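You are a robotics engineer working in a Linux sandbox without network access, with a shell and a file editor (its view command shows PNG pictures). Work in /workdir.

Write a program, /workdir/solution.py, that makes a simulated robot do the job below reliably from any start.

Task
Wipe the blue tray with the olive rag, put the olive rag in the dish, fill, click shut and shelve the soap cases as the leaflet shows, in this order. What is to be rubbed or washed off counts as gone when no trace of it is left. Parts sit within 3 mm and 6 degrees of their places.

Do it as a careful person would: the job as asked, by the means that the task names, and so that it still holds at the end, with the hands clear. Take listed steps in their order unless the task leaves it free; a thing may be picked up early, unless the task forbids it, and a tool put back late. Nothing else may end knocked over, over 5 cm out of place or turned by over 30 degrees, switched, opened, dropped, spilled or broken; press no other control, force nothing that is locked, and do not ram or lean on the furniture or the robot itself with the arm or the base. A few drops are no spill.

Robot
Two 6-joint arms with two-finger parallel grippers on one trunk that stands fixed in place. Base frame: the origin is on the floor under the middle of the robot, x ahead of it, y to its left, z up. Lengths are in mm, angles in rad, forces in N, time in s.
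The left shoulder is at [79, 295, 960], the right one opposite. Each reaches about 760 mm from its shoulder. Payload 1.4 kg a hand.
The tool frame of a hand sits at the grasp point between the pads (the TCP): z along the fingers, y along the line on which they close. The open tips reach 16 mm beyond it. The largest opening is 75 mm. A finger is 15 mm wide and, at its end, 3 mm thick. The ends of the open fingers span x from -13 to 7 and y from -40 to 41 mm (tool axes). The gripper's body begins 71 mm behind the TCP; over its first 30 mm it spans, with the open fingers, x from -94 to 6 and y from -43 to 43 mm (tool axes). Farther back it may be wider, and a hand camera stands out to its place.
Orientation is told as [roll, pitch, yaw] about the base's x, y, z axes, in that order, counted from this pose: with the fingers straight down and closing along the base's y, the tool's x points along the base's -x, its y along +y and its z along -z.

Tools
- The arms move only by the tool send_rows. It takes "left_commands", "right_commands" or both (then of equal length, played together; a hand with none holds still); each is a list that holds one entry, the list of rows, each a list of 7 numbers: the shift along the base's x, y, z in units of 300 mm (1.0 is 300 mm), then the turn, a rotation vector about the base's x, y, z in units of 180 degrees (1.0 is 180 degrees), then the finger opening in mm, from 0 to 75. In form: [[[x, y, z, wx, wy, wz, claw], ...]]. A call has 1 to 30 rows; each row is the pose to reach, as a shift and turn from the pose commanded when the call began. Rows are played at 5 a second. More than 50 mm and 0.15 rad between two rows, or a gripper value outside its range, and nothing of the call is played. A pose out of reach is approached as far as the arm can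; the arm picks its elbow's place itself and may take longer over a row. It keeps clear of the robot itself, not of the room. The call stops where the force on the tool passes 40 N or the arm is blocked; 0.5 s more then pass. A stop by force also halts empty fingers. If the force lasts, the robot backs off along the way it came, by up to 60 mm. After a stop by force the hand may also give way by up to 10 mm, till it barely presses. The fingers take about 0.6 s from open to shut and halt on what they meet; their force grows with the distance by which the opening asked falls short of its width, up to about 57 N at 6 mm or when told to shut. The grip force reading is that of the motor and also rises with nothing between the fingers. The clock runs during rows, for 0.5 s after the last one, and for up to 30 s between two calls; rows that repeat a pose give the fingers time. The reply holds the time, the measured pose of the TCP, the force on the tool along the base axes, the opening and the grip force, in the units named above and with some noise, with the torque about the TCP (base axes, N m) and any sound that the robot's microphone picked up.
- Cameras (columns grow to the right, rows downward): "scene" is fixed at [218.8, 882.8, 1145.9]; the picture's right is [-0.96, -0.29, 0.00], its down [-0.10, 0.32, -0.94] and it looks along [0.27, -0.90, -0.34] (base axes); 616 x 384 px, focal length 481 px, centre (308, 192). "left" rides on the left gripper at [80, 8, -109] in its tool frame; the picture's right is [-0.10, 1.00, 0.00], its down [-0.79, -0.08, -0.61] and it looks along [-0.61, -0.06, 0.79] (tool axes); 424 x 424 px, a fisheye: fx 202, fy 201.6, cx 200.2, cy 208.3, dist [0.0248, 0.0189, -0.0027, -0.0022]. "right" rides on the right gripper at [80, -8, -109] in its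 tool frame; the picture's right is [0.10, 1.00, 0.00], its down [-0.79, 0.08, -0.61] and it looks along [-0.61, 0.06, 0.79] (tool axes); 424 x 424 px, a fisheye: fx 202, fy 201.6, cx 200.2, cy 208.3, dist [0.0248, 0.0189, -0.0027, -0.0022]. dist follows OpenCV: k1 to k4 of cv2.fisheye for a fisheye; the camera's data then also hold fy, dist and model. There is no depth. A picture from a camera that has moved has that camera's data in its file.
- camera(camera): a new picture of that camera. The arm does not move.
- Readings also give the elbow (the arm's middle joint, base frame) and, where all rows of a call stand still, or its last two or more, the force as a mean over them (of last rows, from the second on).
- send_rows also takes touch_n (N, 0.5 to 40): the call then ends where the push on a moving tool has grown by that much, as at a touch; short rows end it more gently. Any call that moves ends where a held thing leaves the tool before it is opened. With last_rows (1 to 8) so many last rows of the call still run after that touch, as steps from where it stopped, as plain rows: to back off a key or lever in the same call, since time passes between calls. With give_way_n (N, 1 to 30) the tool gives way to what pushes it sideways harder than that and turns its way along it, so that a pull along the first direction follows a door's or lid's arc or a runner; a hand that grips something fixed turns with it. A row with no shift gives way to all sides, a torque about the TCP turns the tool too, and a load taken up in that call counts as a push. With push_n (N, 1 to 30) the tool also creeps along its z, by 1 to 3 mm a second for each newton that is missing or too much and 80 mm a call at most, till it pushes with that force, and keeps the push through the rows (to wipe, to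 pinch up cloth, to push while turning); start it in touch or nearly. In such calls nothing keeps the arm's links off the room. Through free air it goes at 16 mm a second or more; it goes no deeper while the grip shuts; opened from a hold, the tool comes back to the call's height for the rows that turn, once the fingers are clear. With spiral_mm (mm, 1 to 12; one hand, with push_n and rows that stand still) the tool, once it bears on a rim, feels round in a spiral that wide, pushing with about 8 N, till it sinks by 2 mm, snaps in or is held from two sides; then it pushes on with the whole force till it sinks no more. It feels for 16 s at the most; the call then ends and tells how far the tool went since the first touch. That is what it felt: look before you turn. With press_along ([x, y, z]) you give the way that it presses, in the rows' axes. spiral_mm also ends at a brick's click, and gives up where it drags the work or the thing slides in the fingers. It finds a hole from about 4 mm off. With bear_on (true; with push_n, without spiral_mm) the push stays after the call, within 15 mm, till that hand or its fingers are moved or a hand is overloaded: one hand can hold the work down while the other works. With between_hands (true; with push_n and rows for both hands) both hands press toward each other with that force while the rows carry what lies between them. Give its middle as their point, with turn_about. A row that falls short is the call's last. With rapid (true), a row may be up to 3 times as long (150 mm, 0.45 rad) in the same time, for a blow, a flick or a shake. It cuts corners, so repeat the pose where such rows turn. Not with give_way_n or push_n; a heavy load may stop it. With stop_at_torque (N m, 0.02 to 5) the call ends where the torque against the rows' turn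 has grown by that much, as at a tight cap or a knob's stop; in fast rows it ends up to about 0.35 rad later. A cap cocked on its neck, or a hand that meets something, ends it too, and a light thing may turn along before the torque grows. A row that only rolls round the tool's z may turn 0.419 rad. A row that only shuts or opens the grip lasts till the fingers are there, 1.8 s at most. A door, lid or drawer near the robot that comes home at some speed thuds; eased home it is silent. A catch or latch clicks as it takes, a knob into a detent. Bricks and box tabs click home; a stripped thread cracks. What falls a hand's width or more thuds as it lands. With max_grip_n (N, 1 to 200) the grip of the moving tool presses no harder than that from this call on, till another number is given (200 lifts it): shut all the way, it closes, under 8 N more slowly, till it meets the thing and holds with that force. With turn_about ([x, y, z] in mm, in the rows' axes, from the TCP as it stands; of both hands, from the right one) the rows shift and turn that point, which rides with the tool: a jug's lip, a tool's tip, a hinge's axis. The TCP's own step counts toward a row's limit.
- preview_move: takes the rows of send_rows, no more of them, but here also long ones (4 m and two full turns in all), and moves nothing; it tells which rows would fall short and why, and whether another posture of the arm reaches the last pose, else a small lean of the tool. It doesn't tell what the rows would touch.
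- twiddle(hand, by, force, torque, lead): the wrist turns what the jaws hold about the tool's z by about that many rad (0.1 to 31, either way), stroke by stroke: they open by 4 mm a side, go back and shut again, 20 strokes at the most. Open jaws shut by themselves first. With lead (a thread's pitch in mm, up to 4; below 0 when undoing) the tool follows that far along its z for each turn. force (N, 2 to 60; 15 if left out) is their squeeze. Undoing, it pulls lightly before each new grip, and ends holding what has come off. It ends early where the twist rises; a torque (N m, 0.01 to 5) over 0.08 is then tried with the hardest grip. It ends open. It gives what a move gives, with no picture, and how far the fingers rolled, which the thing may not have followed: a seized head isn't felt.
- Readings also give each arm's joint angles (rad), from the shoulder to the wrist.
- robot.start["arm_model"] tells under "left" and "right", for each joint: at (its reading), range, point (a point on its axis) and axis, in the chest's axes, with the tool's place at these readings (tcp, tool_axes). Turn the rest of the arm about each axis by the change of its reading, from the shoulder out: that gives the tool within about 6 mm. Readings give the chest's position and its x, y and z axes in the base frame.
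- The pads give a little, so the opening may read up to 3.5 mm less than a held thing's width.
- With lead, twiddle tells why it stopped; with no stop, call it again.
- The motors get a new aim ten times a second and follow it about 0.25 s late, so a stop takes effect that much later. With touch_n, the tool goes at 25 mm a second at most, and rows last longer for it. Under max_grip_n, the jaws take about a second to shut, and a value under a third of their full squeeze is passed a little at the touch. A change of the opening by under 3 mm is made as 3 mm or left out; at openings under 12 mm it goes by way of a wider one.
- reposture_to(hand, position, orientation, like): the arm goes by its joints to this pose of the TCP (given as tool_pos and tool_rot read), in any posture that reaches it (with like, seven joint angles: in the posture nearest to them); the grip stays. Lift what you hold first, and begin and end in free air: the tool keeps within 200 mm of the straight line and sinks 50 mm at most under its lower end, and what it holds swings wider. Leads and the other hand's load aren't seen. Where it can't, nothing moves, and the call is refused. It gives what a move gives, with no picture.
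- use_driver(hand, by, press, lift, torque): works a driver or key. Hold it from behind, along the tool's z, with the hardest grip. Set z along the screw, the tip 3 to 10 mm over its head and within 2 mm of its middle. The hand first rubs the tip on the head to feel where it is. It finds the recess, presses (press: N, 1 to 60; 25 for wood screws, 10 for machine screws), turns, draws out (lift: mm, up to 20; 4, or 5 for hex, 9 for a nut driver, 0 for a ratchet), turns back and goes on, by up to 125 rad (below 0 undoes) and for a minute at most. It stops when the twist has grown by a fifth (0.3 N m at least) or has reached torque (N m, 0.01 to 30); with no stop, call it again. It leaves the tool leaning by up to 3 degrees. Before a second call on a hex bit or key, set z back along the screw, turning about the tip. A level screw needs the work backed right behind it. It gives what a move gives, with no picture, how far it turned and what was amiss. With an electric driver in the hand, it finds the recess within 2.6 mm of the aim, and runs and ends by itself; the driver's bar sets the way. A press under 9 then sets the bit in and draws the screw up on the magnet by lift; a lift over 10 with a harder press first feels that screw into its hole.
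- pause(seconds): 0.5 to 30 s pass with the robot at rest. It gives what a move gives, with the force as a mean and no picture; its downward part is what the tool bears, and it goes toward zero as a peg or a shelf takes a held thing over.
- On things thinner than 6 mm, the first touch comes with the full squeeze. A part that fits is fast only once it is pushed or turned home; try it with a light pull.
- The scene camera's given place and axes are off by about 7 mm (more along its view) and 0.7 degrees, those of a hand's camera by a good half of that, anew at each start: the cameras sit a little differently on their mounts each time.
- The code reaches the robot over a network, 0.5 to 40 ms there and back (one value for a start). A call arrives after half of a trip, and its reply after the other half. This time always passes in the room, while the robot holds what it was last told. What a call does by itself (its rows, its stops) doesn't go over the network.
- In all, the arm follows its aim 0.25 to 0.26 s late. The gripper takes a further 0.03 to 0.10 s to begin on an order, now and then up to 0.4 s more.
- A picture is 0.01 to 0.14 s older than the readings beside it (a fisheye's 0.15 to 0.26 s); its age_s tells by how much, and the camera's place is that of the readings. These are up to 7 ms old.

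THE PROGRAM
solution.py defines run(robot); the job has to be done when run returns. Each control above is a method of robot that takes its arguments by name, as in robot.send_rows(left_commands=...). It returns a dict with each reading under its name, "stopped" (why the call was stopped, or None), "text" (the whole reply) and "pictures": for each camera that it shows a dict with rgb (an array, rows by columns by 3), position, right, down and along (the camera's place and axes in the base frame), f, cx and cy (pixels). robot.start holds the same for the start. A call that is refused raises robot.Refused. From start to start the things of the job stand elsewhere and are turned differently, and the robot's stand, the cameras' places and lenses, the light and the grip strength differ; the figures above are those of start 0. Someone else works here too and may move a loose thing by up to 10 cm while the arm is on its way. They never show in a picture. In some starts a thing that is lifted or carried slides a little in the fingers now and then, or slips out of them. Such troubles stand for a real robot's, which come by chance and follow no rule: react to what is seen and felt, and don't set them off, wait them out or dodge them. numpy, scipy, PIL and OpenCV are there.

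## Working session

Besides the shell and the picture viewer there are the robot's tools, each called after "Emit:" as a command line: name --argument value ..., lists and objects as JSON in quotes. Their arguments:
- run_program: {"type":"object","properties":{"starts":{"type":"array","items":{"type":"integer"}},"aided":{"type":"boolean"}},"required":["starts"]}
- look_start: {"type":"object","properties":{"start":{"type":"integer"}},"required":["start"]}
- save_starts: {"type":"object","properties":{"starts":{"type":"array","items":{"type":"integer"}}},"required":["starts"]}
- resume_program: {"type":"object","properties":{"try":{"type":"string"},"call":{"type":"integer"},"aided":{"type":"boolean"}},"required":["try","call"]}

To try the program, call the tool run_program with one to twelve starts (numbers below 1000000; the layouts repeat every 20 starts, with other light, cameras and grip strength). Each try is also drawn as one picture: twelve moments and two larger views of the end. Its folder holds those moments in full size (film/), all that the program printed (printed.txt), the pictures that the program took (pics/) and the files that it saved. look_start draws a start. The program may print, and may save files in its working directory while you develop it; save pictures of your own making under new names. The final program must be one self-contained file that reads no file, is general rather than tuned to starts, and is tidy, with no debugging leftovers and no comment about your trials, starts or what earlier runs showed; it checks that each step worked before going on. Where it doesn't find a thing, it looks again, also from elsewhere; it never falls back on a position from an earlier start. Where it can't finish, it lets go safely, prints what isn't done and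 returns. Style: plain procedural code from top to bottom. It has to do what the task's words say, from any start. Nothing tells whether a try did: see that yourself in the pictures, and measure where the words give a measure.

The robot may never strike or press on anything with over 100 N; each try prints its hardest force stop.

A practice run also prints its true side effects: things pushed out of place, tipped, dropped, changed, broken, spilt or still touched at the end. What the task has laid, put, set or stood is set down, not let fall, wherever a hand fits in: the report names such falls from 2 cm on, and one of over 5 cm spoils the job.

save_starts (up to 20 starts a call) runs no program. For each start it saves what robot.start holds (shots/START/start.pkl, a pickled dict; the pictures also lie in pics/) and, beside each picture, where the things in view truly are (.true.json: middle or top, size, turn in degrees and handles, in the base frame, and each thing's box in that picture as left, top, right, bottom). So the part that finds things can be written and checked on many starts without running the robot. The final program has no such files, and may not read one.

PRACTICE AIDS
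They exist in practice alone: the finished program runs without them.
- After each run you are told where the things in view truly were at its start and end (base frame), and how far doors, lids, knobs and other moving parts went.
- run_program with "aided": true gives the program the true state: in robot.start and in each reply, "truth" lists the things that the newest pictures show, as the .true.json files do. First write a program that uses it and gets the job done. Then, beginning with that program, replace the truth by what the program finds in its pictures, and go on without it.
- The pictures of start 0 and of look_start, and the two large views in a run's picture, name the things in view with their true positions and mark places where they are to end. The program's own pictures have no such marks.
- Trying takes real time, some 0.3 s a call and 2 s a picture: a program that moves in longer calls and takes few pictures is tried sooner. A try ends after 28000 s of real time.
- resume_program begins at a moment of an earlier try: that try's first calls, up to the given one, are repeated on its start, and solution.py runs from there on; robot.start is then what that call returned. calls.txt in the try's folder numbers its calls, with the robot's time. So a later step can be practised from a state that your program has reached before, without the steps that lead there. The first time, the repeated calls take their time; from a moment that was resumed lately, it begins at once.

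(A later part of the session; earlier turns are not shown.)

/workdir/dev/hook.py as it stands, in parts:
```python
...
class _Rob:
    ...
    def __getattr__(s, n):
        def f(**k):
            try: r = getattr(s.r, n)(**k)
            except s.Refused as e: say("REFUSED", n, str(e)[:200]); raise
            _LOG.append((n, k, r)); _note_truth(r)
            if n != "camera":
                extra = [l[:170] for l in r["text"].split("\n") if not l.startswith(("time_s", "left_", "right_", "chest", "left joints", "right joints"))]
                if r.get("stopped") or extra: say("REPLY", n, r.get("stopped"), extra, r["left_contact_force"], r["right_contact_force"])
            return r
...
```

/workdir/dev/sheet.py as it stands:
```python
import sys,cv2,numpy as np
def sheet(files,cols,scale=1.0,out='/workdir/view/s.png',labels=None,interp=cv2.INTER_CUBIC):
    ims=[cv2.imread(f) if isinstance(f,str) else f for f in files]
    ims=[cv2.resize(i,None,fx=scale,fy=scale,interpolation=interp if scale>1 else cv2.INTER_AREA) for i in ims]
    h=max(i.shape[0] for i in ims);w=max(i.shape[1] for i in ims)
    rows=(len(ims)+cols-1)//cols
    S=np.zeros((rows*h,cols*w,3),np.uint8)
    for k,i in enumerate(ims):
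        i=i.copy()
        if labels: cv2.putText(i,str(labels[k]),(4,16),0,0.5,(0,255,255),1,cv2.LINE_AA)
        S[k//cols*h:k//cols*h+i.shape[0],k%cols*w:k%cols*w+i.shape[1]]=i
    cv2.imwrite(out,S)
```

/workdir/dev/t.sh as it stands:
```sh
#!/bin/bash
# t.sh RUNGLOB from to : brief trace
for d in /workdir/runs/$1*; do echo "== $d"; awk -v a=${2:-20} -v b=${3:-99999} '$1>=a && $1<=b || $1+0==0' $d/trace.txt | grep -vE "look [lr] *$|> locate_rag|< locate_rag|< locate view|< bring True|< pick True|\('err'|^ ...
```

```bash
cd /workdir; python3 dev/dig.py 016
```

```text
016_start2 rag res0 |FIb s- ws:R10 s(-0.8,-1.2) |FIp s- pt:L10 ys:R20 s(2.7,0.7) ys:L10 s(0.5,0.9) |FIg s- gt:L10 DRAG@278 J@292:purple (63,48,0,p-0) s- ps:R35 J@327:purple (-2,-0,2,p5) <360 send_rows stopped in row 1 (right hand): the force on the tool p> <361 reposture_to None ['stops so far: 1, the hardest at 40 N'] [-1.0> <362 send_rows None ['stops so far: 1, the hardest at 40 N'] [-0.6, 0> <363 send_rows None ['stops so far: 1, the hardest at 40 N'] [-0.3, -> <364 send_rows None ['stops so far: 1, the hardest at 40 N'] [0.0, 0.> <365 send_rows None ['stops so far: 1, the hardest at 40 N'] [-0.3, -> <366 send_rows None ['stops so far: 1, the hardest at 40 N'] [-1.4, -> <367 send_rows None ['stops so far: 1, the hardest at 40 N'] [0.2, -0> <368 send_rows None ['stops so far: 1, the hardest at 40 N'] [-0.2, -> <369 pause None ['stops so far: 1, the hardest at 40 N'] [-0.3, -0.1,> J@370:purple (20,42,-3,p-0) s(6.2,-1.0) <371 send_rows None ['stops so far: 1, the hardest at 40 N'] [0.0, 0.> <372 send_rows None ['stops so far: 1, the hardest at 40 N'] [0.6, -0> <373 send_rows None ['stops so far: 1, the hardest at 40 N'] [-2.6, 2> <374 pause None ['stops so far: 1, the hardest at 40 N'] [-2.0, 1.2, >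 <376 send_rows None ['stops so far: 1, the hardest at 40 N'] [2.1, -0> <377 send_rows None ['stops so far: 1, the hardest at 40 N'] [0.7, -0> <378 send_rows None ['stops so far: 1, the hardest at 40 N'] [-0.3, -> <379 pause None ['stops so far: 1, the hardest at 40 N'] [0.2, -0.6, > <381 send_rows None ['stops so far: 1, the hardest at 40 N'] [-0.6, -> <382 send_rows None ['stops so far: 1, the hardest at 40 N'] [-0.1, -> <383 send_rows None ['stops so far: 1, the hardest at 40 N'] [-1.0, 0> <384 pause None ['stops so far: 1, the hardest at 40 N'] [-1.2, -0.3,> <386 send_rows None ['stops so far: 1, the hardest at 40 N'] [-3.1, 1> <387 pause None ['stops so far: 1, the hardest at 40 N'] [-2.5, 1.1, > <389 send_rows None ['stops so far: 1, the hardest at 40 N'] [-1.5, 1> <390 pause None ['stops so far: 1, the hardest at 40 N'] [-1.9, 1.2, > <392 send_rows None ['stops so far: 1, the hardest at 40 N'] [0.7, -0> <393 pause None ['stops so far: 1, the hardest at 40 N'] [0.1, -0.4, > J@394:green t(11,44,-0,p0) gt:L10 <395 send_rows None ['stops so far: 1, the hardest at 40 N'] [-0.7, 0> <396 pause None ['stops so far: 1, the hardest at 40 N'] [0.2, 0.2, 1> <398 send_rows None ['stops so far: 1, the hardest at 40 N'] [-0.1, -> <399 pause None ['stops so far: 1, the hardest at 40 N'] [-0.8, 1.0, > <401 send_rows None ['stops so far: 1, the hardest at 40 N'] [0.5, 0.> <402 pause None ['stops so far: 1, the hardest at 40 N'] [-0.7, 0.8, > <404 send_rows None ['stops so far: 1, the hardest at 40 N'] [0.0, 0.> <405 send_rows None ['stops so far: 1, the hardest at 40 N'] [0.7, 0.> <406 send_rows None ['stops so far: 1, the hardest at 40 N'] [0.3, 0.> <407 pause None ['stops so far: 1, the hardest at 40 N'] [-0.5, 0.3, > <409 send_rows None ['stops so far: 1, the hardest at 40 N'] [-0.3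, 0> <410 send_rows None ['stops so far: 1, the hardest at 40 N'] [-2.1, 0> <411 pause None ['stops so far: 1, the hardest at 40 N'] [-0.8, 0.7, > <413 send_rows None ['stops so far: 1, the hardest at 40 N'] [0.1, 0.> <414 pause None ['stops so far: 1, the hardest at 40 N'] [0.1, -0.3, > <416 send_rows None ['stops so far: 1, the hardest at 40 N'] [-0.3, 0> <417 pause None ['stops so far: 1, the hardest at 40 N'] [-0.1, 0.6, > <419 send_rows None ['stops so far: 1, the hardest at 40 N'] [1.1, 0.> <420 send_rows None ['stops so far: 1, the hardest at 40 N'] [-0.3, -> <421 send_rows None ['stops so far: 1, the hardest at 40 N'] [-0.9, -> <422 send_rows None ['stops so far: 1, the hardest at 40 N'] [-0.1, -> <423 send_rows None ['stops so far: 1, the hardest at 40 N'] [-0.3, -> <424 pause None ['stops so far: 1, the hardest at 40 N'] [-0.8, -0.5,> J@425:purple (4,-44,3,p0) ps:L10 <426 send_rows None ['stops so far: 1, the hardest at 40 N'] [-0.9, 0> <427 pause None ['stops so far: 1, the hardest at 40 N'] [0.4, 0.1, -> <429 send_rows None ['stops so far: 1, the hardest at 40 N'] [-0.3, -> <430 pause None ['stops so far: 1, the hardest at 40 N'] [-0.5, 0.3, > <432 send_rows None ['stops so far: 1, the hardest at 40 N'] [0.2, 0.> <433 pause None ['stops so far: 1, the hardest at 40 N'] [-0.1, -1.0,> <435 send_rows None ['stops so far: 1, the hardest at 40 N'] [1.3, -0> <436 send_rows None ['stops so far: 1, the hardest at 40 N'] [-0.1, -> <437 send_rows None ['stops so far: 1, the hardest at 40 N'] [-0.7, 0> <438 send_rows None ['stops so far: 1, the hardest at 40 N'] [-1.0, 0> <439 send_rows None ['stops so far: 1, the hardest at 40 N'] [0.6, -0> <440 pause None ['stops so far: 1, the hardest at 40 N'] [-0.1, -0.1,> <442 send_rows None ['stops so far: 1, the hardest at 40 N']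 [0.4, -0> <443 send_rows None ['stops so far: 1, the hardest at 40 N'] [0.0, 0.> <444 pause None ['stops so far: 1, the hardest at 40 N'] [0.5, 0.1, -> <446 send_rows None ['stops so far: 1, the hardest at 40 N'] [1.8, -0> <447 pause None ['stops so far: 1, the hardest at 40 N'] [1.2, -0.1, > <449 send_rows None ['stops so far: 1, the hardest at 40 N'] [0.1, 0.> <450 pause None ['stops so far: 1, the hardest at 40 N'] [0.2, 0.0, 0> <452 send_rows None ['stops so far: 1, the hardest at 40 N'] [-1.1, 0> <453 pause None ['stops so far: 1, the hardest at 40 N'] [-1.1, 1.1, > <455 send_rows None ['stops so far: 1, the hardest at 40 N'] [-0.5, -> <456 send_rows None ['stops so far: 1, the hardest at 40 N'] [-0.5, 1> <457 send_rows None ['stops so far: 1, the hardest at 40 N'] [-0.6, 0> <458 send_rows None ['stops so far: 1, the hardest at 40 N'] [-0.2, 0> <459 pause None ['stops so far: 1, the hardest at 40 N'] [0.4, 0.0, -> <461 send_rows None ['stops so far: 1, the hardest at 40 N'] [-1.9, 2> <462 pause None ['stops so far: 1, the hardest at 40 N'] [-2.2, 0.7, > s(-0.5,-0.9) |CLb |FIb <464 send_rows None ['stops so far: 1, the hardest at 40 N'] [-0.4, 0> <465 send_rows None ['stops so far: 1, the hardest at 40 N'] [0.3, 0.> <466 send_rows None ['stops so far: 1, the hardest at 40 N'] [-0.4, -> <467 pause None ['stops so far: 1, the hardest at 40 N'] [0.4, -0.4, > s(-0.8,-1.2) ws:R10 <469 send_rows None ['stops so far: 1, the hardest at 40 N'] [1.4, 0.> <470 pause None ['stops so far: 1, the hardest at 40 N'] [-0.6, 0.1, > <472 send_rows None ['stops so far: 1, the hardest at 40 N'] [-0.4, -> <473 pause None ['stops so far: 1, the hardest at 40 N'] [0.2, -0.3, > <474 pause None ['stops so far: 1, the hardest at 40 N'] [-0.3, -0.3,> <476 send_rows None ['stops so far: 1, the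 hardest at 40 N'] [0.1, -0> <477 pause None ['stops so far: 1, the hardest at 40 N'] [1.0, 0.0, -> <479 send_rows None ['stops so far: 1, the hardest at 40 N'] [0.6, -0> <480 send_rows None ['stops so far: 1, the hardest at 40 N'] [0.2, -0> <481 send_rows None ['stops so far: 1, the hardest at 40 N'] [0.7, -0> <482 pause None ['stops so far: 1, the hardest at 40 N'] [0.3, -0.6, > <484 send_rows None ['stops so far: 1, the hardest at 40 N'] [1.0, -0> <485 send_rows None ['stops so far: 1, the hardest at 40 N'] [0.5, -0> <486 pause None ['stops so far: 1, the hardest at 40 N'] [0.5, -0.5, > <488 send_rows None ['stops so far: 1, the hardest at 40 N'] [0.0, 0.> <489 pause None ['stops so far: 1, the hardest at 40 N'] [0.4, -0.3, > <491 send_rows None ['stops so far: 1, the hardest at 40 N'] [1.2, -0> <492 pause None ['stops so far: 1, the hardest at 40 N'] [0.3, 0.0, -> <494 send_rows None ['stops so far: 1, the hardest at 40 N'] [-0.1, -> <495 pause None ['stops so far: 1, the hardest at 40 N'] [0.4, -0.5, > <497 send_rows None ['stops so far: 1, the hardest at 40 N'] [-0.4, -> <498 send_rows None ['stops so far: 1, the hardest at 40 N'] [0.4, -0> <499 send_rows None ['stops so far: 1, the hardest at 40 N'] [-0.9, -> <500 send_rows None ['stops so far: 1, the hardest at 40 N'] [-0.2, -> <501 pause None ['stops so far: 1, the hardest at 40 N'] [-0.1, -0.7,> <503 send_rows None ['stops so far: 1, the hardest at 40 N'] [-0.5, -> <504 pause None ['stops so far: 1, the hardest at 40 N'] [0.6, -1.4, > s(1.2,-0.8) l1:R10 <506 send_rows None ['stops so far: 1, the hardest at 40 N'] [0.1, -0> <507 pause None ['stops so far: 1, the hardest at 40 N'] [-0.6, -0.5,> <509 send_rows None ['stops so far: 1, the hardest at 40 N'] [-0.1, -> <510 pause None ['stops so far: 1, the hardest at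 40 N'] [0.3, -0.5, > <512 send_rows None ['stops so far: 1, the hardest at 40 N'] [0.9, -0> <513 pause None ['stops so far: 1, the hardest at 40 N'] [1.0, -1.2, > <515 send_rows None ['stops so far: 1, the hardest at 40 N'] [0.0, -0> <516 send_rows None ['stops so far: 1, the hardest at 40 N'] [0.3, 0.> <517 send_rows None ['stops so far: 1, the hardest at 40 N'] [0.1, -0> <518 pause None ['stops so far: 1, the hardest at 40 N'] [-0.3, -0.4,> <520 send_rows None ['stops so far: 1, the hardest at 40 N'] [0.3, 0.> <521 pause None ['stops so far: 1, the hardest at 40 N'] [-1.0, -0.1,> <523 send_rows None ['stops so far: 1, the hardest at 40 N'] [0.7, -0> <524 pause None ['stops so far: 1, the hardest at 40 N'] [-0.5, -0.4,> <526 send_rows None ['stops so far: 1, the hardest at 40 N'] [-0.4, -> <527 pause None ['stops so far: 1, the hardest at 40 N'] [0.0, 0.7, -> <529 send_rows None ['stops so far: 1, the hardest at 40 N'] [-0.1, -> <530 pause None ['stops so far: 1, the hardest at 40 N'] [0.1, -0.1, > <532 send_rows None ['stops so far: 1, the hardest at 40 N'] [-0.2, -> <533 send_rows None ['stops so far: 1, the hardest at 40 N'] [0.4, -0> <534 pause None ['stops so far: 1, the hardest at 40 N'] [0.6, 0.1, -> g1.6 <536 send_rows None ['stops so far: 1, the hardest at 40 N'] [0.3, -0> <537 send_rows None ['stops so far: 1, the hardest at 40 N'] [0.5, -1> <538 send_rows None ['stops so far: 1, the hardest at 40 N'] [-0.2, 0> <539 send_rows None ['stops so far: 1, the hardest at 40 N'] [-1.3, -> !16N <541 send_rows None ['stops so far: 1, the hardest at 40 N'] [0.2, 0.> <542 send_rows None ['stops so far: 1, the hardest at 40 N'] [0.6, -0> <543 send_rows None ['stops so far: 1, the hardest at 40 N'] [-0.4, 0> <544 send_rows None ['stops so far: 1, the hardest at 40 N'] [1.3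, -0> <545 send_rows None ['stops so far: 1, the hardest at 40 N'] [0.2, 0.> <546 pause None ['stops so far: 1, the hardest at 40 N'] [0.1, -0.9, > |CLp l3:R10 <548 send_rows None ['stops so far: 1, the hardest at 40 N'] [0.1, -0> <549 pause None ['stops so far: 1, the hardest at 40 N'] [0.1, -0.3, > <551 send_rows None ['stops so far: 1, the hardest at 40 N'] [0.8, -0> <552 pause None ['stops so far: 1, the hardest at 40 N'] [-0.2, 0.4, > <554 send_rows None ['stops so far: 1, the hardest at 40 N'] [0.4, 0.> <555 pause None ['stops so far: 1, the hardest at 40 N'] [0.3, -0.8, > <557 send_rows None ['stops so far: 1, the hardest at 40 N'] [0.1, 0.> <558 send_rows None ['stops so far: 1, the hardest at 40 N'] [0.1, 0.> <559 send_rows None ['stops so far: 1, the hardest at 40 N'] [-1.0, -> <560 send_rows None ['stops so far: 1, the hardest at 40 N'] [-0.3, -> <561 pause None ['stops so far: 1, the hardest at 40 N'] [-0.5, 1.0, > <563 send_rows None ['stops so far: 1, the hardest at 40 N'] [0.0, -0> <564 send_rows None ['stops so far: 1, the hardest at 40 N'] [-0.3, -> <565 pause None ['stops so far: 1, the hardest at 40 N'] [-0.1, 0.3, > <567 send_rows None ['stops so far: 1, the hardest at 40 N'] [0.4, -0> <568 pause None ['stops so far: 1, the hardest at 40 N'] [-0.2, -0.8,> <570 send_rows None ['stops so far: 1, the hardest at 40 N'] [-0.9, -> <571 pause None ['stops so far: 1, the hardest at 40 N'] [0.2, 0.3, -> <573 send_rows None ['stops so far: 1, the hardest at 40 N'] [0.5, -1> <574 send_rows None ['stops so far: 1, the hardest at 40 N'] [0.3, -0> <575 pause None ['stops so far: 1, the hardest at 40 N'] [0.3, -1.0, > <577 send_rows None ['stops so far: 1, the hardest at 40 N'] [0.0, -0> <578 send_rows None ['stops so far: 1, the hardest at 40 N'] [-0.1, -> <579 pause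 None ['stops so far: 1, the hardest at 40 N'] [-0.3, 0.0, > <581 send_rows None ['stops so far: 1, the hardest at 40 N'] [0.2, -0> <582 send_rows None ['stops so far: 1, the hardest at 40 N'] [0.1, 0.> <583 pause None ['stops so far: 1, the hardest at 40 N'] [0.3, 0.4, -> g1.5 <585 send_rows None ['stops so far: 1, the hardest at 40 N'] [0.0, -0> <586 send_rows None ['stops so far: 1, the hardest at 40 N'] [0.8, -1> <587 send_rows None ['stops so far: 1, the hardest at 40 N'] [0.3, -0> <588 send_rows None ['stops so far: 1, the hardest at 40 N'] [0.8, 1.> !17N <590 send_rows None ['stops so far: 1, the hardest at 40 N'] [-0.5, -> <591 send_rows None ['stops so far: 1, the hardest at 40 N'] [-0.4, -> <592 send_rows None ['stops so far: 1, the hardest at 40 N'] [-0.1, -> <593 send_rows None ['stops so far: 1, the hardest at 40 N'] [0.4, 0.> <594 send_rows None ['stops so far: 1, the hardest at 40 N'] [-0.7, -> <595 pause None ['stops so far: 1, the hardest at 40 N'] [-0.6, -0.8,> |CLg |FIg <597 send_rows None ['stops so far: 1, the hardest at 40 N'] [0.6, 0.> <598 send_rows None ['stops so far: 1, the hardest at 40 N'] [-0.5, -> <599 send_rows None ['stops so far: 1, the hardest at 40 N'] [-2.2, 1> <600 pause None ['stops so far: 1, the hardest at 40 N'] [-1.9, 1.0, > s(-0.5,-0.9) l2:R20 <602 send_rows None ['stops so far: 1, the hardest at 40 N'] [-0.4, 0> <603 send_rows None ['stops so far: 1, the hardest at 40 N'] [1.1, -0> <604 send_rows None ['stops so far: 1, the hardest at 40 N'] [0.5, -0> <605 send_rows None ['stops so far: 1, the hardest at 40 N'] [1.1, 0.> <606 pause None ['stops so far: 1, the hardest at 40 N'] [0.5, -0.2, > <608 send_rows None ['stops so far: 1, the hardest at 40 N'] [-0.8, 0> <609 pause None ['stops so far: 1, the hardest at 40 N'] [1.1, -0.4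, > <611 send_rows None ['stops so far: 1, the hardest at 40 N'] [0.3, 0.> <612 pause None ['stops so far: 1, the hardest at 40 N'] [-0.1, 0.7, > <614 send_rows None ['stops so far: 1, the hardest at 40 N'] [0.5, 0.> <615 send_rows None ['stops so far: 1, the hardest at 40 N'] [0.1, -0> <616 send_rows None ['stops so far: 1, the hardest at 40 N'] [0.9, 0.> <617 send_rows None ['stops so far: 1, the hardest at 40 N'] [0.5, -1> <618 send_rows None ['stops so far: 1, the hardest at 40 N'] [0.1, -0> <619 send_rows None ['stops so far: 1, the hardest at 40 N'] [-0.3, -> <620 send_rows None ['stops so far: 1, the hardest at 40 N'] [-0.4, 0> <621 send_rows None ['stops so far: 1, the hardest at 40 N'] [0.3, -0> <622 send_rows None ['stops so far: 1, the hardest at 40 N'] [-0.2, -> <623 send_rows None ['stops so far: 1, the hardest at 40 N'] [0.0, -0> <624 send_rows None ['stops so far: 1, the hardest at 40 N'] [0.1, -0> <625 pause None ['stops so far: 1, the hardest at 40 N'] [0.9, -1.1, > <627 send_rows None ['stops so far: 1, the hardest at 40 N'] [0.2, -1> <628 send_rows None ['stops so far: 1, the hardest at 40 N'] [0.5, -0>< truncated 28146 characters >e hardest at 40 N'] [0.3, -0.5, > <1126 send_rows None ['stops so far: 1, the hardest at 40 N'] [-0.2, 0> <1127 pause None ['stops so far: 1, the hardest at 40 N'] [0.0, -0.8, > <1129 send_rows None ['stops so far: 1, the hardest at 40 N'] [-0.1, -> <1130 send_rows None ['stops so far: 1, the hardest at 40 N'] [-0.1, -> <1131 send_rows None ['stops so far: 1, the hardest at 40 N'] [-1.1, -> <1132 send_rows None ['stops so far: 1, the hardest at 40 N'] [0.2, -0> <1133 send_rows None ['stops so far: 1, the hardest at 40 N'] [0.7, -0> <1134 send_rows None ['stops so far: 1, the hardest at 40 N'] [-0.5, -> <1135 send_rows None ['stops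 so far: 1, the hardest at 40 N'] [0.5, -0> <1136 send_rows None ['stops so far: 1, the hardest at 40 N'] [0.6, 0.> <1137 pause None ['stops so far: 1, the hardest at 40 N'] [0.4, -0.9, > <1139 send_rows None ['stops so far: 1, the hardest at 40 N'] [0.4, -0> <1140 send_rows None ['stops so far: 1, the hardest at 40 N'] [-0.4, -> <1141 send_rows None ['stops so far: 1, the hardest at 40 N'] [0.7, -1> <1142 send_rows None ['stops so far: 1, the hardest at 40 N'] [0.2, -0> <1143 send_rows None ['stops so far: 1, the hardest at 40 N'] [-0.2, -> <1144 send_rows None ['stops so far: 1, the hardest at 40 N'] [0.4, 0.> <1145 send_rows None ['stops so far: 1, the hardest at 40 N'] [0.4, 0.> <1146 pause None ['stops so far: 1, the hardest at 40 N'] [0.4, 0.7, -> <1148 send_rows None ['stops so far: 1, the hardest at 40 N'] [0.0, -0> <1149 send_rows None ['stops so far: 1, the hardest at 40 N'] [0.3, -0> <1150 send_rows None ['stops so far: 1, the hardest at 40 N'] [-0.6, -> <1151 send_rows None ['stops so far: 1, the hardest at 40 N'] [-1.0, -> <1152 send_rows None ['stops so far: 1, the hardest at 40 N'] [0.0, -0> <1153 pause None ['stops so far: 1, the hardest at 40 N'] [0.4, -0.4, > <1155 send_rows None ['stops so far: 1, the hardest at 40 N'] [-0.4, -> <1156 pause None ['stops so far: 1, the hardest at 40 N'] [0.0, -0.8, > h(4.2,1.4) pt:R40 <1158 send_rows None ['stops so far: 1, the hardest at 40 N'] [0.8, -1> <1159 pause None ['stops so far: 1, the hardest at 40 N'] [0.7, -0.2, > <1161 send_rows None ['stops so far: 1, the hardest at 40 N'] [0.8, -0> <1162 pause None ['stops so far: 1, the hardest at 40 N'] [0.2, -0.8, > <1164 send_rows None ['stops so far: 1, the hardest at 40 N'] [0.1, -0> <1165 pause None ['stops so far: 1, the hardest at 40 N'] [0.7, -0.6, > <1167 send_rows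 None ['stops so far: 1, the hardest at 40 N'] [0.2, 0.> <1168 send_rows None ['stops so far: 1, the hardest at 40 N'] [-0.9, -> <1169 send_rows None ['stops so far: 1, the hardest at 40 N'] [-0.2, -> <1170 send_rows None ['stops so far: 1, the hardest at 40 N'] [0.6, -0> <1171 send_rows None ['stops so far: 1, the hardest at 40 N'] [-0.4, -> <1172 pause None ['stops so far: 1, the hardest at 40 N'] [0.4, -0.8, > <1174 send_rows None ['stops so far: 1, the hardest at 40 N'] [-0.2, -> <1175 send_rows None ['stops so far: 1, the hardest at 40 N'] [0.6, -0> <1176 pause None ['stops so far: 1, the hardest at 40 N'] [-0.3, -0.4,> <1178 send_rows None ['stops so far: 1, the hardest at 40 N'] [-1.5, -> <1179 pause None ['stops so far: 1, the hardest at 40 N'] [0.4, -0.4, > <1181 send_rows None ['stops so far: 1, the hardest at 40 N'] [0.0, 0.> <1182 pause None ['stops so far: 1, the hardest at 40 N'] [0.0, 0.6, -> <1184 send_rows None ['stops so far: 1, the hardest at 40 N'] [0.5, -0> <1185 send_rows None ['stops so far: 1, the hardest at 40 N'] [0.4, -0> <1186 send_rows None ['stops so far: 1, the hardest at 40 N'] [0.5, -0> <1187 send_rows None ['stops so far: 1, the hardest at 40 N'] [0.2, -0> <1188 send_rows None ['stops so far: 1, the hardest at 40 N'] [0.3, 0.> <1189 send_rows None ['stops so far: 1, the hardest at 40 N'] [0.6, -0> <1190 send_rows None ['stops so far: 1, the hardest at 40 N'] [0.3, -0> <1191 pause None ['stops so far: 1, the hardest at 40 N'] [-0.3, 0.3, > <1193 send_rows None ['stops so far: 1, the hardest at 40 N'] [-0.4, -> <1194 send_rows None ['stops so far: 1, the hardest at 40 N'] [0.0, 0.> <1195 pause None ['stops so far: 1, the hardest at 40 N'] [0.4, -0.3, > <1197 send_rows None ['stops so far: 1, the hardest at 40 N'] [0.3, -0> <1198 send_rows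 None ['stops so far: 1, the hardest at 40 N'] [-0.5, 0> <1199 send_rows None ['stops so far: 1, the hardest at 40 N'] [-0.4, 0> <1200 send_rows None ['stops so far: 1, the hardest at 40 N'] [0.3, -1> <1201 send_rows None ['stops so far: 1, the hardest at 40 N'] [-0.2, 0> <1202 pause None ['stops so far: 1, the hardest at 40 N'] [-0.7, -1.0,> <1204 send_rows None ['stops so far: 1, the hardest at 40 N'] [-0.1, -> <1205 pause None ['stops so far: 1, the hardest at 40 N'] [0.4, -0.5, > h(2.3,0.9) pt:R40 <1207 send_rows None ['stops so far: 1, the hardest at 40 N'] [-0.3, -> <1208 pause None ['stops so far: 1, the hardest at 40 N'] [-0.3, -0.4,> <1210 send_rows None ['stops so far: 1, the hardest at 40 N'] [-0.1, -> <1211 pause None ['stops so far: 1, the hardest at 40 N'] [0.0, -0.8, > <1213 send_rows None ['stops so far: 1, the hardest at 40 N'] [-0.1, -> <1214 pause None ['stops so far: 1, the hardest at 40 N'] [1.0, -0.5, > <1216 send_rows None ['stops so far: 1, the hardest at 40 N'] [0.0, 0.> <1217 send_rows None ['stops so far: 1, the hardest at 40 N'] [-0.3, -> <1218 send_rows None ['stops so far: 1, the hardest at 40 N'] [0.8, 0.> <1219 send_rows None ['stops so far: 1, the hardest at 40 N'] [-0.1, -> <1220 pause None ['stops so far: 1, the hardest at 40 N'] [0.5, 0.7, -> <1222 send_rows None ['stops so far: 1, the hardest at 40 N'] [0.1, -0> <1223 pause None ['stops so far: 1, the hardest at 40 N'] [-0.2, -0.6,> <1225 send_rows None ['stops so far: 1, the hardest at 40 N'] [-0.2, 0> <1226 pause None ['stops so far: 1, the hardest at 40 N'] [-0.4, -1.0,> <1228 send_rows None ['stops so far: 1, the hardest at 40 N'] [0.1, -0> <1229 pause None ['stops so far: 1, the hardest at 40 N'] [0.2, -0.5, > <1231 send_rows None ['stops so far: 1, the hardest at 40 N'] [0.0, -0>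 <1232 send_rows None ['stops so far: 1, the hardest at 40 N'] [0.7, -0> <1233 send_rows None ['stops so far: 1, the hardest at 40 N'] [-0.6, -> <1234 send_rows None ['stops so far: 1, the hardest at 40 N'] [-0.1, -> <1235 send_rows None ['stops so far: 1, the hardest at 40 N'] [-0.1, -> <1236 pause None ['stops so far: 1, the hardest at 40 N'] [0.7, -0.3, > <1238 send_rows None ['stops so far: 1, the hardest at 40 N'] [-0.2, -> <1239 send_rows None ['stops so far: 1, the hardest at 40 N'] [-0.1, -> <1240 send_rows None ['stops so far: 1, the hardest at 40 N'] [0.1, -0> <1241 send_rows None ['stops so far: 1, the hardest at 40 N'] [0.3, 0.> <1242 send_rows None ['stops so far: 1, the hardest at 40 N'] [0.7, -0> <1243 pause None ['stops so far: 1, the hardest at 40 N'] [0.1, -0.9, > <1245 send_rows None ['stops so far: 1, the hardest at 40 N'] [-0.1, -> <1246 pause None ['stops so far: 1, the hardest at 40 N'] [0.6, -0.1, > h(2.0,-0.3) |SHg gt:R25 <1248 send_rows None ['stops so far: 1, the hardest at 40 N'] [-0.4, -> <1249 pause None ['stops so far: 1, the hardest at 40 N'] [0.2, 0.1, -> <1251 send_rows None ['stops so far: 1, the hardest at 40 N'] [0.1, 0.> <1252 pause None ['stops so far: 1, the hardest at 40 N'] [0.2, -0.4, > <1254 send_rows None ['stops so far: 1, the hardest at 40 N'] [0.4, -0> <1255 pause None ['stops so far: 1, the hardest at 40 N'] [0.9, -0.5, > <1257 send_rows None ['stops so far: 1, the hardest at 40 N'] [0.7, -0> <1258 send_rows None ['stops so far: 1, the hardest at 40 N'] [-0.8, -> <1259 send_rows None ['stops so far: 1, the hardest at 40 N'] [0.7, -0> <1260 pause None ['stops so far: 1, the hardest at 40 N'] [0.6, -0.2, > <1262 send_rows None ['stops so far: 1, the hardest at 40 N'] [-0.5, -> <1263 send_rows None ['stops so far: 1, the hardest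 at 40 N'] [-0.4, -> <1264 send_rows None ['stops so far: 1, the hardest at 40 N'] [-0.3, -> <1265 pause None ['stops so far: 1, the hardest at 40 N'] [-0.2, -0.2,> <1266 pause None ['stops so far: 1, the hardest at 40 N'] [-0.1, 0.0, > <1268 send_rows None ['stops so far: 1, the hardest at 40 N'] [0.3, -0> <1269 pause None ['stops so far: 1, the hardest at 40 N'] [0.3, 0.1, -> <1271 send_rows None ['stops so far: 1, the hardest at 40 N'] [-0.1, -> <1272 pause None ['stops so far: 1, the hardest at 40 N'] [0.0, 0.3, -> <1274 send_rows None ['stops so far: 1, the hardest at 40 N'] [0.6, -0> <1275 send_rows None ['stops so far: 1, the hardest at 40 N'] [0.0, 0.> <1276 send_rows None ['stops so far: 1, the hardest at 40 N'] [-0.5, -> <1277 send_rows None ['stops so far: 1, the hardest at 40 N'] [-0.8, -> <1278 send_rows None ['stops so far: 1, the hardest at 40 N'] [-0.3, 0> <1279 send_rows None ['stops so far: 1, the hardest at 40 N'] [0.4, -1> <1280 send_rows None ['stops so far: 1, the hardest at 40 N'] [0.2, -0> <1281 send_rows None ['stops so far: 1, the hardest at 40 N'] [0.8, 0.> <1282 pause None ['stops so far: 1, the hardest at 40 N'] [0.7, -1.5, > <1284 send_rows None ['stops so far: 1, the hardest at 40 N'] [-0.6, 0> <1285 send_rows None ['stops so far: 1, the hardest at 40 N'] [0.1, -0> <1286 send_rows None ['stops so far: 1, the hardest at 40 N'] [-0.3, 0> <1287 send_rows None ['stops so far: 1, the hardest at 40 N'] [0.1, 0.> <1288 send_rows None ['stops so far: 1, the hardest at 40 N'] [-0.9, -> <1289 send_rows None ['stops so far: 1, the hardest at 40 N'] [-0.1, -> <1290 send_rows None ['stops so far: 1, the hardest at 40 N'] [-0.6, -> <1291 send_rows None ['stops so far: 1, the hardest at 40 N'] [0.2, -1> <1292 pause None ['stops so far: 1, the hardest at 40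 N'] [0.4, -0.5, > <1294 send_rows None ['stops so far: 1, the hardest at 40 N'] [-0.4, -> <1295 send_rows None ['stops so far: 1, the hardest at 40 N'] [-0.6, -> <1296 send_rows None ['stops so far: 1, the hardest at 40 N'] [-0.1, -> <1297 send_rows None ['stops so far: 1, the hardest at 40 N'] [-0.6, 0> <1298 send_rows None ['stops so far: 1, the hardest at 40 N'] [-0.1, -> <1299 send_rows None ['stops so far: 1, the hardest at 40 N'] [0.1, -0> <1300 send_rows None ['stops so far: 1, the hardest at 40 N'] [-0.8, 0> <1301 send_rows None ['stops so far: 1, the hardest at 40 N'] [0.0, -0> <1302 pause None ['stops so far: 1, the hardest at 40 N'] [0.5, -0.7, > <1303 pause None ['stops so far: 1, the hardest at 40 N'] [1.1, -0.4, > <1305 send_rows None ['stops so far: 1, the hardest at 40 N'] [0.4, -0> <1306 send_rows None ['stops so far: 1, the hardest at 40 N'] [1.4, -0> <1307 send_rows None ['stops so far: 1, the hardest at 40 N'] [0.2, -0> <1308 send_rows None ['stops so far: 1, the hardest at 40 N'] [0.7, 0.> <1309 send_rows None ['stops so far: 1, the hardest at 40 N'] [0.0, -0> <1310 pause None ['stops so far: 1, the hardest at 40 N'] [0.0, -0.9, > <1312 send_rows None ['stops so far: 1, the hardest at 40 N'] [-0.7, -> <1313 pause None ['stops so far: 1, the hardest at 40 N'] [0.2, -0.3, > h(-0.3,-0.2) <1315 send_rows None ['stops so far: 1, the hardest at 40 N'] [-1.3, -> <1316 send_rows None ['stops so far: 1, the hardest at 40 N'] [0.2, 0.> <1317 send_rows None ['stops so far: 1, the hardest at 40 N'] [0.3, 0.> end@1317 cpu95
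016_start3 rag res1263 res1264 res1260 res1266 res1260 res1283 end@156 cpu15
016_start4 rag res0 |FIb s- ws:R30 s(-3.1,-0.8) ws:L10 s(0.6,-0.8) |FIp s- pt:L10 ys:R15 s(-3.5,0.7) ys:L10 s(0.7,-0.7) |FIg s- gt:L10 ps:R10 s(0.7,-0.7) |CLb l1:R5 g1.9 !12N |CLp l2:R15 g1.7 !14N |CLg l3:R10 g1.2 !17N |SHb bt:L20 h(0.6,-0.0) |SHp pt:L30 h(1.8,-2.7) pt:L35 h(2.8,0.3) pt:L35 h(3.7,-1.8) pt:L35 h(5.8,-1.4) pt:L35 h(5.4,-0.8) pt:L35 h(2.1,-0.1) |SHg gt:R35 h(0.5,0.5) end@897 cpu59
016_start6 bt:R10 J@72:lid 2(-96,25,-0,p-0) rag res0 |FIb s- ws:R25 s(-0.7,-0.7) |FIp s- ys:R15 s(3.2,0.1) ys:L10 s(1.0,-0.3) |FIg s- gt:L10 ps:R35 J@311:purple (-2,-1,4,p8) J@321:purple (-1,-0,0,p5) s(2.2,-0.1) |CLb l2:R10 g1.7 !12N |CLp l1:R15 g1.8 !14N |CLg l3:R15 g1.2 !15N |SHb bt:L40 h(1.3,0.6) bt:L40 h(4.1,-0.2) bt:L40 h(2.4,-0.4) bt:L40 h(1.9,1.0) bt:L40 h(2.3,-0.5) bt:L40 h(1.7,0.1) |SHp pt:R35 h(4.3,0.8) pt:R35 h(3.0,-0.9) pt:R35 h(2.4,-0.0) pt:R35 h(2.3,-0.1) pt:R35 h(4.3,0.4) pt:R35 h(2.8,0.6) pt:R35 h(3.3,1.3) pt:R35 h(3.0,0.4) end@1183 cpu87
016_start7 rag J@70:shelf(13,29,0,p-0) J@70:blue tr(28,12,-0,p0) J@70:lid 1(20,24,-0,p-0) J@74:pink tr(16,23,0,p0) res0 J@90:pink tr(-15,-20,0,p-0) |FIb s- J@94:blue tr(-7,-12,-0,p0) J@94:white s(23,15,0,p-0) J@94:lid 1(6,-14,0,p-0) J@94:pink tr(23,9,-0,p0) J@94:yellow (-12,9,0,p-0) J@94:lid 2(24,9,-0,p-0) J@94:lid 3(-25,-99,-0,p0) ws:R10 J@114:blue tr(5,13,0,p-0) J@114:lid 1(-8,12,0,p0) J@131:green t(12,18,-0,p0) s(-1.4,0.4) |FIp s- J@134:lid 1(8,-17,0,p-0) pt:L10 J@139:shelf(-12,-19,0,p0) J@139:pink tr(-14,-18,-0,p-0) J@157:pink tr(-2,0,-0,p12) J@157:green t(-11,-21,-0,p0) J@161:blue tr(-22,-7,-0,p-0) J@176:blue tr(23,-0,0,p0) J@176:lid 1(-3,14,-0,p-0) J@176:pink tr(19,14,-0,p0) J@176:lid 2(-6,14,-0,p0) J@176:green t(13,20,0,p-0) ys:R15 J@197:shelf(14,19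,-0,p-0) J@219:white s(-25,3,-3,p0) J@219:lid 1(-22,-13,0,p0) J@219:pink tr(-18,-13,-0,p-0) J@219:yellow (-18,-12,-0,p0) J@219:green t(-10,-18,0,p-0) s(1.0,-0.2) |FIg s- J@224:white s(23,-9,3,p-0) J@224:lid 1(24,8,0,p-0) J@224:pink tr(21,6,-0,p-0) gt:L10 J@229:pink tr(-19,-6,0,p-0) gt:R30 J@262:yellow (14,14,-3,p0) J@262:green t(85,-27,0,p-0) MISS@263 gt:L10 J@268:green t(-16,-7,0,p0) J@283:yellow (-13,-16,3,p-0) gt:R30 J@302:yellow (12,15,-3,p0) J@302:green t(14,9,-0,p0) DRAG@333 s- ps:R15 J@345:shelf(12,-14,0,p-0) J@388:pink tr(21,8,-0,p0) s(0.9,-0.5) ps:R10 s(1.4,0.4) |CLb l1:R10 g2.7 !14N |CLp l2:R15 J@492:shelf(-9,5,-0,p-0) g1.1 !10N |CLg l3:R10 g2.5 !17N |SHb bt:L30 MISS@569 h(-177.7,-103.0) bt:L30 MISS@582 h(-177.8,-103.1) bt:L30 MISS@595 h(-177.7,-102.9) bt:L30 MISS@608 h(-177.7,-102.9) bt:L30 MISS@621 h(-177.7,-103.0) bt:L30 MISS@634 h(-177.7,-103.1) bt:L30 MISS@647 h(-177.7,-103.0) bt:L30 MISS@660 h(-177.7,-103.0) end@669 cpu92
016_start8 rag res1321 res0 |FIb s- ws:R15 s(1.0,0.3) |FIp s- ys:R20 s(-2.8,0.9) ys:L10 s(0.0,0.0) |FIg s- gt:L10 ps:R40 s(-2.2,3.5) ps:L10 s(-0.0,1.4) |CLb l1:L10 g1.7 !11N |CLp l2:R20 g1.5 !16N |CLg gt:L10 MISS@468 gt:L10 J@546:purple (-184,-191,-0,p-0) l3:R10 g1.2 !17N |SHb bt:L25 h(2.5,-0.6) bt:L25 <647 send_rows stopped in row 4 (left hand): the held thing left the > <648 reposture_to stopped (left hand): the held thing left the tool; > DROP@652 J@681:blue tr(-4,20,-0,p-0) h(9.5,13.6) DRAG@681 end@744 cpu60
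016_start9 rag res0 |FIb s- ws:R10 s(1.9,0.5) |FIp s- ys:R15 s(-1.0,-0.2) |FIg s- gt:L10 ps:R40 J@239:purple (1,-0,7,p-20) J@249:purple (-5,-0,-6,p19) s(3.1,2.7) ps:L10 s(0.4,-0.9) |CLb l1:R10 g1.6 !13N |CLp l2:R15 g1.8 !14N |CLg l3:R15 g1.4 !13N |SHb bt:L25 h(2.0,0.3) bt:L25 h(1.4,0.4) |SHp pt:R35 h(3.0,0.8) pt:R35 h(2.8,0.6) pt:R35 h(2.6,0.5) pt:R35 h(2.2,0.4) pt:R35 h(2.7,1.0) pt:R35 h(1.8,-0.2) |SHg gt:R20 h(0.5,-0.5) end@897 cpu60
016_start10 rag res1276 res1289 res1291 res1295 res1301 res1279 end@151 cpu16
```

```bash
cd /workdir; sed -i 's/"left joints", "right joints"))\]/"left joints", "right joints", "stops so far"))]/' dev/hook.py; for d in runs/016*; do grep -v "None \['stops so far: [0-9]*, the hardest at [0-9]* N'\]" $d/trace.txt > /tmp/t && cat /tmp/t > $d/trace.txt; done; dev/t.sh 016_start3 20 80 | head -30; cat dev/floors.py dev/ov.py; python3 dev/floors.py 016
```

```text
== /workdir/runs/016_start3
 21 look r LOST dish 
 24 look r LOST dish 
 27 look r LOST dish 
 28 > locate dish
 31 look l LOST dish 
 34 look l JUMP dish:[ 16. -18.9 0. 0. 0. -90.5]
 34 shelf [591.7 77.2 740. -0. -0. 6.8] 
 34 > wipe_tray
 37 > stage blue tray
 37 > take_rag
 51 > rub blue tray
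 55 > residue blue tray
 66 < residue 1263
 66 > rub blue tray
 72 > residue blue tray
import sys,glob,numpy as np,cv2
sys.path.insert(0,'dev')
from sheet import sheet
d=sys.argv[1]
fs=sorted(glob.glob(f'runs/{d}*/floor*.npy'))
ims=[]
for f in fs:
    a=np.load(f); im=cv2.resize(np.uint8(np.clip(a[...,::-1]*1.3,0,255)),None,fx=5,fy=5,interpolation=cv2.INTER_NEAREST)
    p=a[...,0]/a[...,2]; print(f[-12:],np.percentile(p,[1,25,50,75,95,99,100]).round(3))
    pm=cv2.resize(np.uint8(np.clip((p-np.percentile(p,25))*800+60,0,255)),None,fx=5,fy=5,interpolation=cv2.INTER_NEAREST)
    ims.append(np.vstack([im,cv2.cvtColor(pm,cv2.COLOR_GRAY2BGR)]))
sheet(ims,6,1)
import sys,glob,os,cv2
sys.path.insert(0,'/workdir/dev')
from sheet import sheet
d=sys.argv[1]; a,b=int(sys.argv[2]),int(sys.argv[3]); cols=int(sys.argv[4]) if len(sys.argv)>4 else 4; sc=float(sys.argv[5]) if len(sys.argv)>5 else 0.8
f=[x for x in sorted(glob.glob(f'/workdir/runs/{d}*/ov*.jpg')) if a<=int(x[-8:-4])<=b]
ims=[]
for x in f:
    i=cv2.imread(x); ims.append(cv2.convertScaleAbs(i[100:600,150:650] if len(sys.argv)<7 else i,alpha=1.3))
sheet(ims,cols,sc,labels=[x[-8:-4] for x in f])
loor0063.npy [0.225 0.348 0.529 0.69  0.832 0.874 0.915]
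loor0080.npy [0.198 0.34  0.524 0.686 0.826 0.87  0.902]
loor0097.npy [0.21  0.347 0.522 0.687 0.826 0.869 0.901]
loor0114.npy [0.229 0.352 0.53  0.696 0.834 0.876 0.907]
loor0131.npy [0.212 0.344 0.526 0.691 0.828 0.873 0.91 ]
loor0148.npy [0.214 0.345 0.527 0.693 0.829 0.875 0.924]
loor0075.npy [0.116 0.219 0.235 0.253 0.272 0.286 0.307]
loor0066.npy [0.198 0.334 0.514 0.69  0.827 0.872 0.913]
loor0083.npy [0.214 0.34  0.521 0.695 0.831 0.873 0.915]
loor0100.npy [0.205 0.341 0.522 0.695 0.83  0.874 0.909]
loor0119.npy [0.188 0.338 0.519 0.694 0.828 0.873 0.911]
loor0136.npy [0.233 0.347 0.528 0.696 0.834 0.876 0.92 ]
loor0153.npy [0.196 0.343 0.527 0.696 0.828 0.877 0.911]
loor0069.npy [0.165 0.241 0.259 0.281 0.311 0.335 0.413]
loor0114.npy [0.184 0.245 0.253 0.264 0.286 0.307 0.398]
loor0074.npy [0.133 0.243 0.253 0.265 0.288 0.322 0.376]
loor0059.npy [0.207 0.357 0.535 0.7   0.839 0.885 0.924]
loor0093.npy [0.165 0.272 0.287 0.307 0.337 0.355 0.422]
loor0072.npy [0.154 0.223 0.235 0.248 0.27  0.286 0.304]
```

```bash
cd /workdir; grep -E "^ +(55|72) " runs/016_start3/trace.txt | cut -c1-150; python3 - <<'E'
import sys,cv2; sys.path.insert(0,'dev')
from sheet import sheet
import glob
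fs=['runs/016_start3/ov0055.jpg','runs/016_start3/ov0031.jpg']+sorted(glob.glob('runs/016_start7/ov00[4-7]*.jpg'))[-4:]
print(fs)
sheet([cv2.imread(f) for f in fs],3,0.55)
E
awk '$1<=92' runs/016_start7/trace.txt | sed 's/  */ /g' | cut -c1-200 | grep -v "^ [0-9]* [<>]"
```

```text
  55    look l   
  55   > residue blue tray
  72    look l   
  72   > residue blue tray
['runs/016_start3/ov0055.jpg', 'runs/016_start3/ov0031.jpg', 'runs/016_start7/ov0040.jpg', 'runs/016_start7/ov0048.jpg', 'runs/016_start7/ov0070.jpg', 'runs/016_start7/ov0074.jpg']
 4 look l 
 7 look l JUMP pink tray:[-10.3 1.6 -0. 0. 0. 0.4] green tray:[-7. 0.7 0. -0. 0. -1. ]
 10 look l 
 13 look l 
 18 look r lid1:0.80 purpl:0.77 pinkt:0.44 LOST blue tray JUMP shelf:[36.3 11.1 -0. 0. 0. 0.4] white soap:[39.5 11.5 0. -0. 0. 3.8] lid 1:[33.1 -8.6 0. -0. -0. 1.3]
 21 look r shelf:0.72 purpl:0.65 LOST green tray JUMP shelf:[-13.3 13. 0. 0. -0. 0.4] blue tray:[29.4 -3.4 0. -0. 0. 0.1] white soap:[-16.3 14.9 0. -0. -0. -0.7] lid 1:[-5. 23.6 -0. 0. 0. -1.1] pink t
 24 look r JUMP shelf:[-8. 3.1 0. -0. -0. 0.2] blue tray:[-2.5 9.5 -0. -0. 0. 0.2] white soap:[-8. 3.4 -0. 0. 0. 0.4] lid 1:[-5.5 5.3 -0. -0. -0. -0.1] pink tray:[-8.7 5.6 -0. -0. -0. -2.8] green tray
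 27 look r JUMP blue tray:[ -4. -22.7 -0. -0. 0. -0. ] white soap:[ 21.6 -14.3 0. -0. 0. 0.9] lid 1:[ 9.7 -21.3 0. 0. -0. 0.8] purple soap:[27.2 -5.5 0. 0. -0. -1.1]
 28 shelf [595.8 -20.7 740. 0. -0. -2.2] 
 28 dish [611.2 282.6 740. 0. -0. 79.5] ('err', array([ 1.2, -3.4]), 89.5)
 28 blue tray [431.5 -30.5 740. -0. 0. 44.1] ('err', array([25.5, 1.5]), 0.1)
 28 white soap [ 531.6 -276.4 740. -0. -0. -11.3] ('err', array([32.6, 0.6]), 0.7)
 28 lid 1 [ 421.4 -168.8 740. -0. -0. 11.9] ('err', array([27.4, 2.2]), 0.9)
 28 pink tray [504.3 111.9 740. -0. -0. 2.1] ('err', array([14.3, 19.9]), 0.1)
 28 yellow soap [ 566.7 -457.7 740. -0. -0. 3.1] ('err', array([38.7, -5.7]), -0.9)
 28 lid 2 [ 393.9 -363.2 740. -0. -0. 5.4] ('err', array([28.9, -1.2]), 0.4)
 28 green tray [415.8 229.3 740. -0. 0. -4.6] ('err', array([12.8, 18.3]), 0.4)
 28 purple soap [ 723.8 -253.7 740. 0. -0. -22.9] ('err', array([41.8, 3.3]), -0.9)
 28 lid 3 [ 413.7 -258.9 740. -0. -0. -0.7] ('err', array([27.7, 1.1]), 0.3)
 31 look l LOST pink tray JUMP green tray:[-13.2 -20.2 0. 0. -0. 0.8]
 34 look l JUMP pink tray:[-16.9 -22.6 0. 0. -0. -1.9]
 37 look l 
 40 look l 
 48 look l LOST lid 3 JUMP shelf:[-17. -26.8 0. -0. 0. -0.5] blue tray:[-23.3 16.4 0. 0. -0. -0. ] white soap:[-33.8 -13.5 -0. 0. 0. -1.2] lid 1:[-30.7 0.6 -0. 0. 0. -0.5] lid 2:[-2.2 99.5 -0. -0. 0. 
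 70 look r LOST pink tray,green tray,lid 3 JUMP shelf:[13. 28.7 0. 0. -0. 0. ] blue tray:[28.3 12.4 -0. -0. 0. 17.2] lid 1:[19.9 24.2 -0. 0. -0. 0.2]
 74 look r LOST green tray,lid 3 JUMP pink tray:[16.5 23.2 0. -0. 0. -1.5]
 80 look l LOST pink tray,green tray,lid 3 
 87 look l LOST pink tray,green tray,lid 3 
 90 look l LOST lid 3 JUMP pink tray:[-15.3 -20.3 0. 0. -0. 1.8]
 90 TRUE soap in tray [-170.2 -203.9] 750.0 -73.0 seen [-197. -201.3]
```

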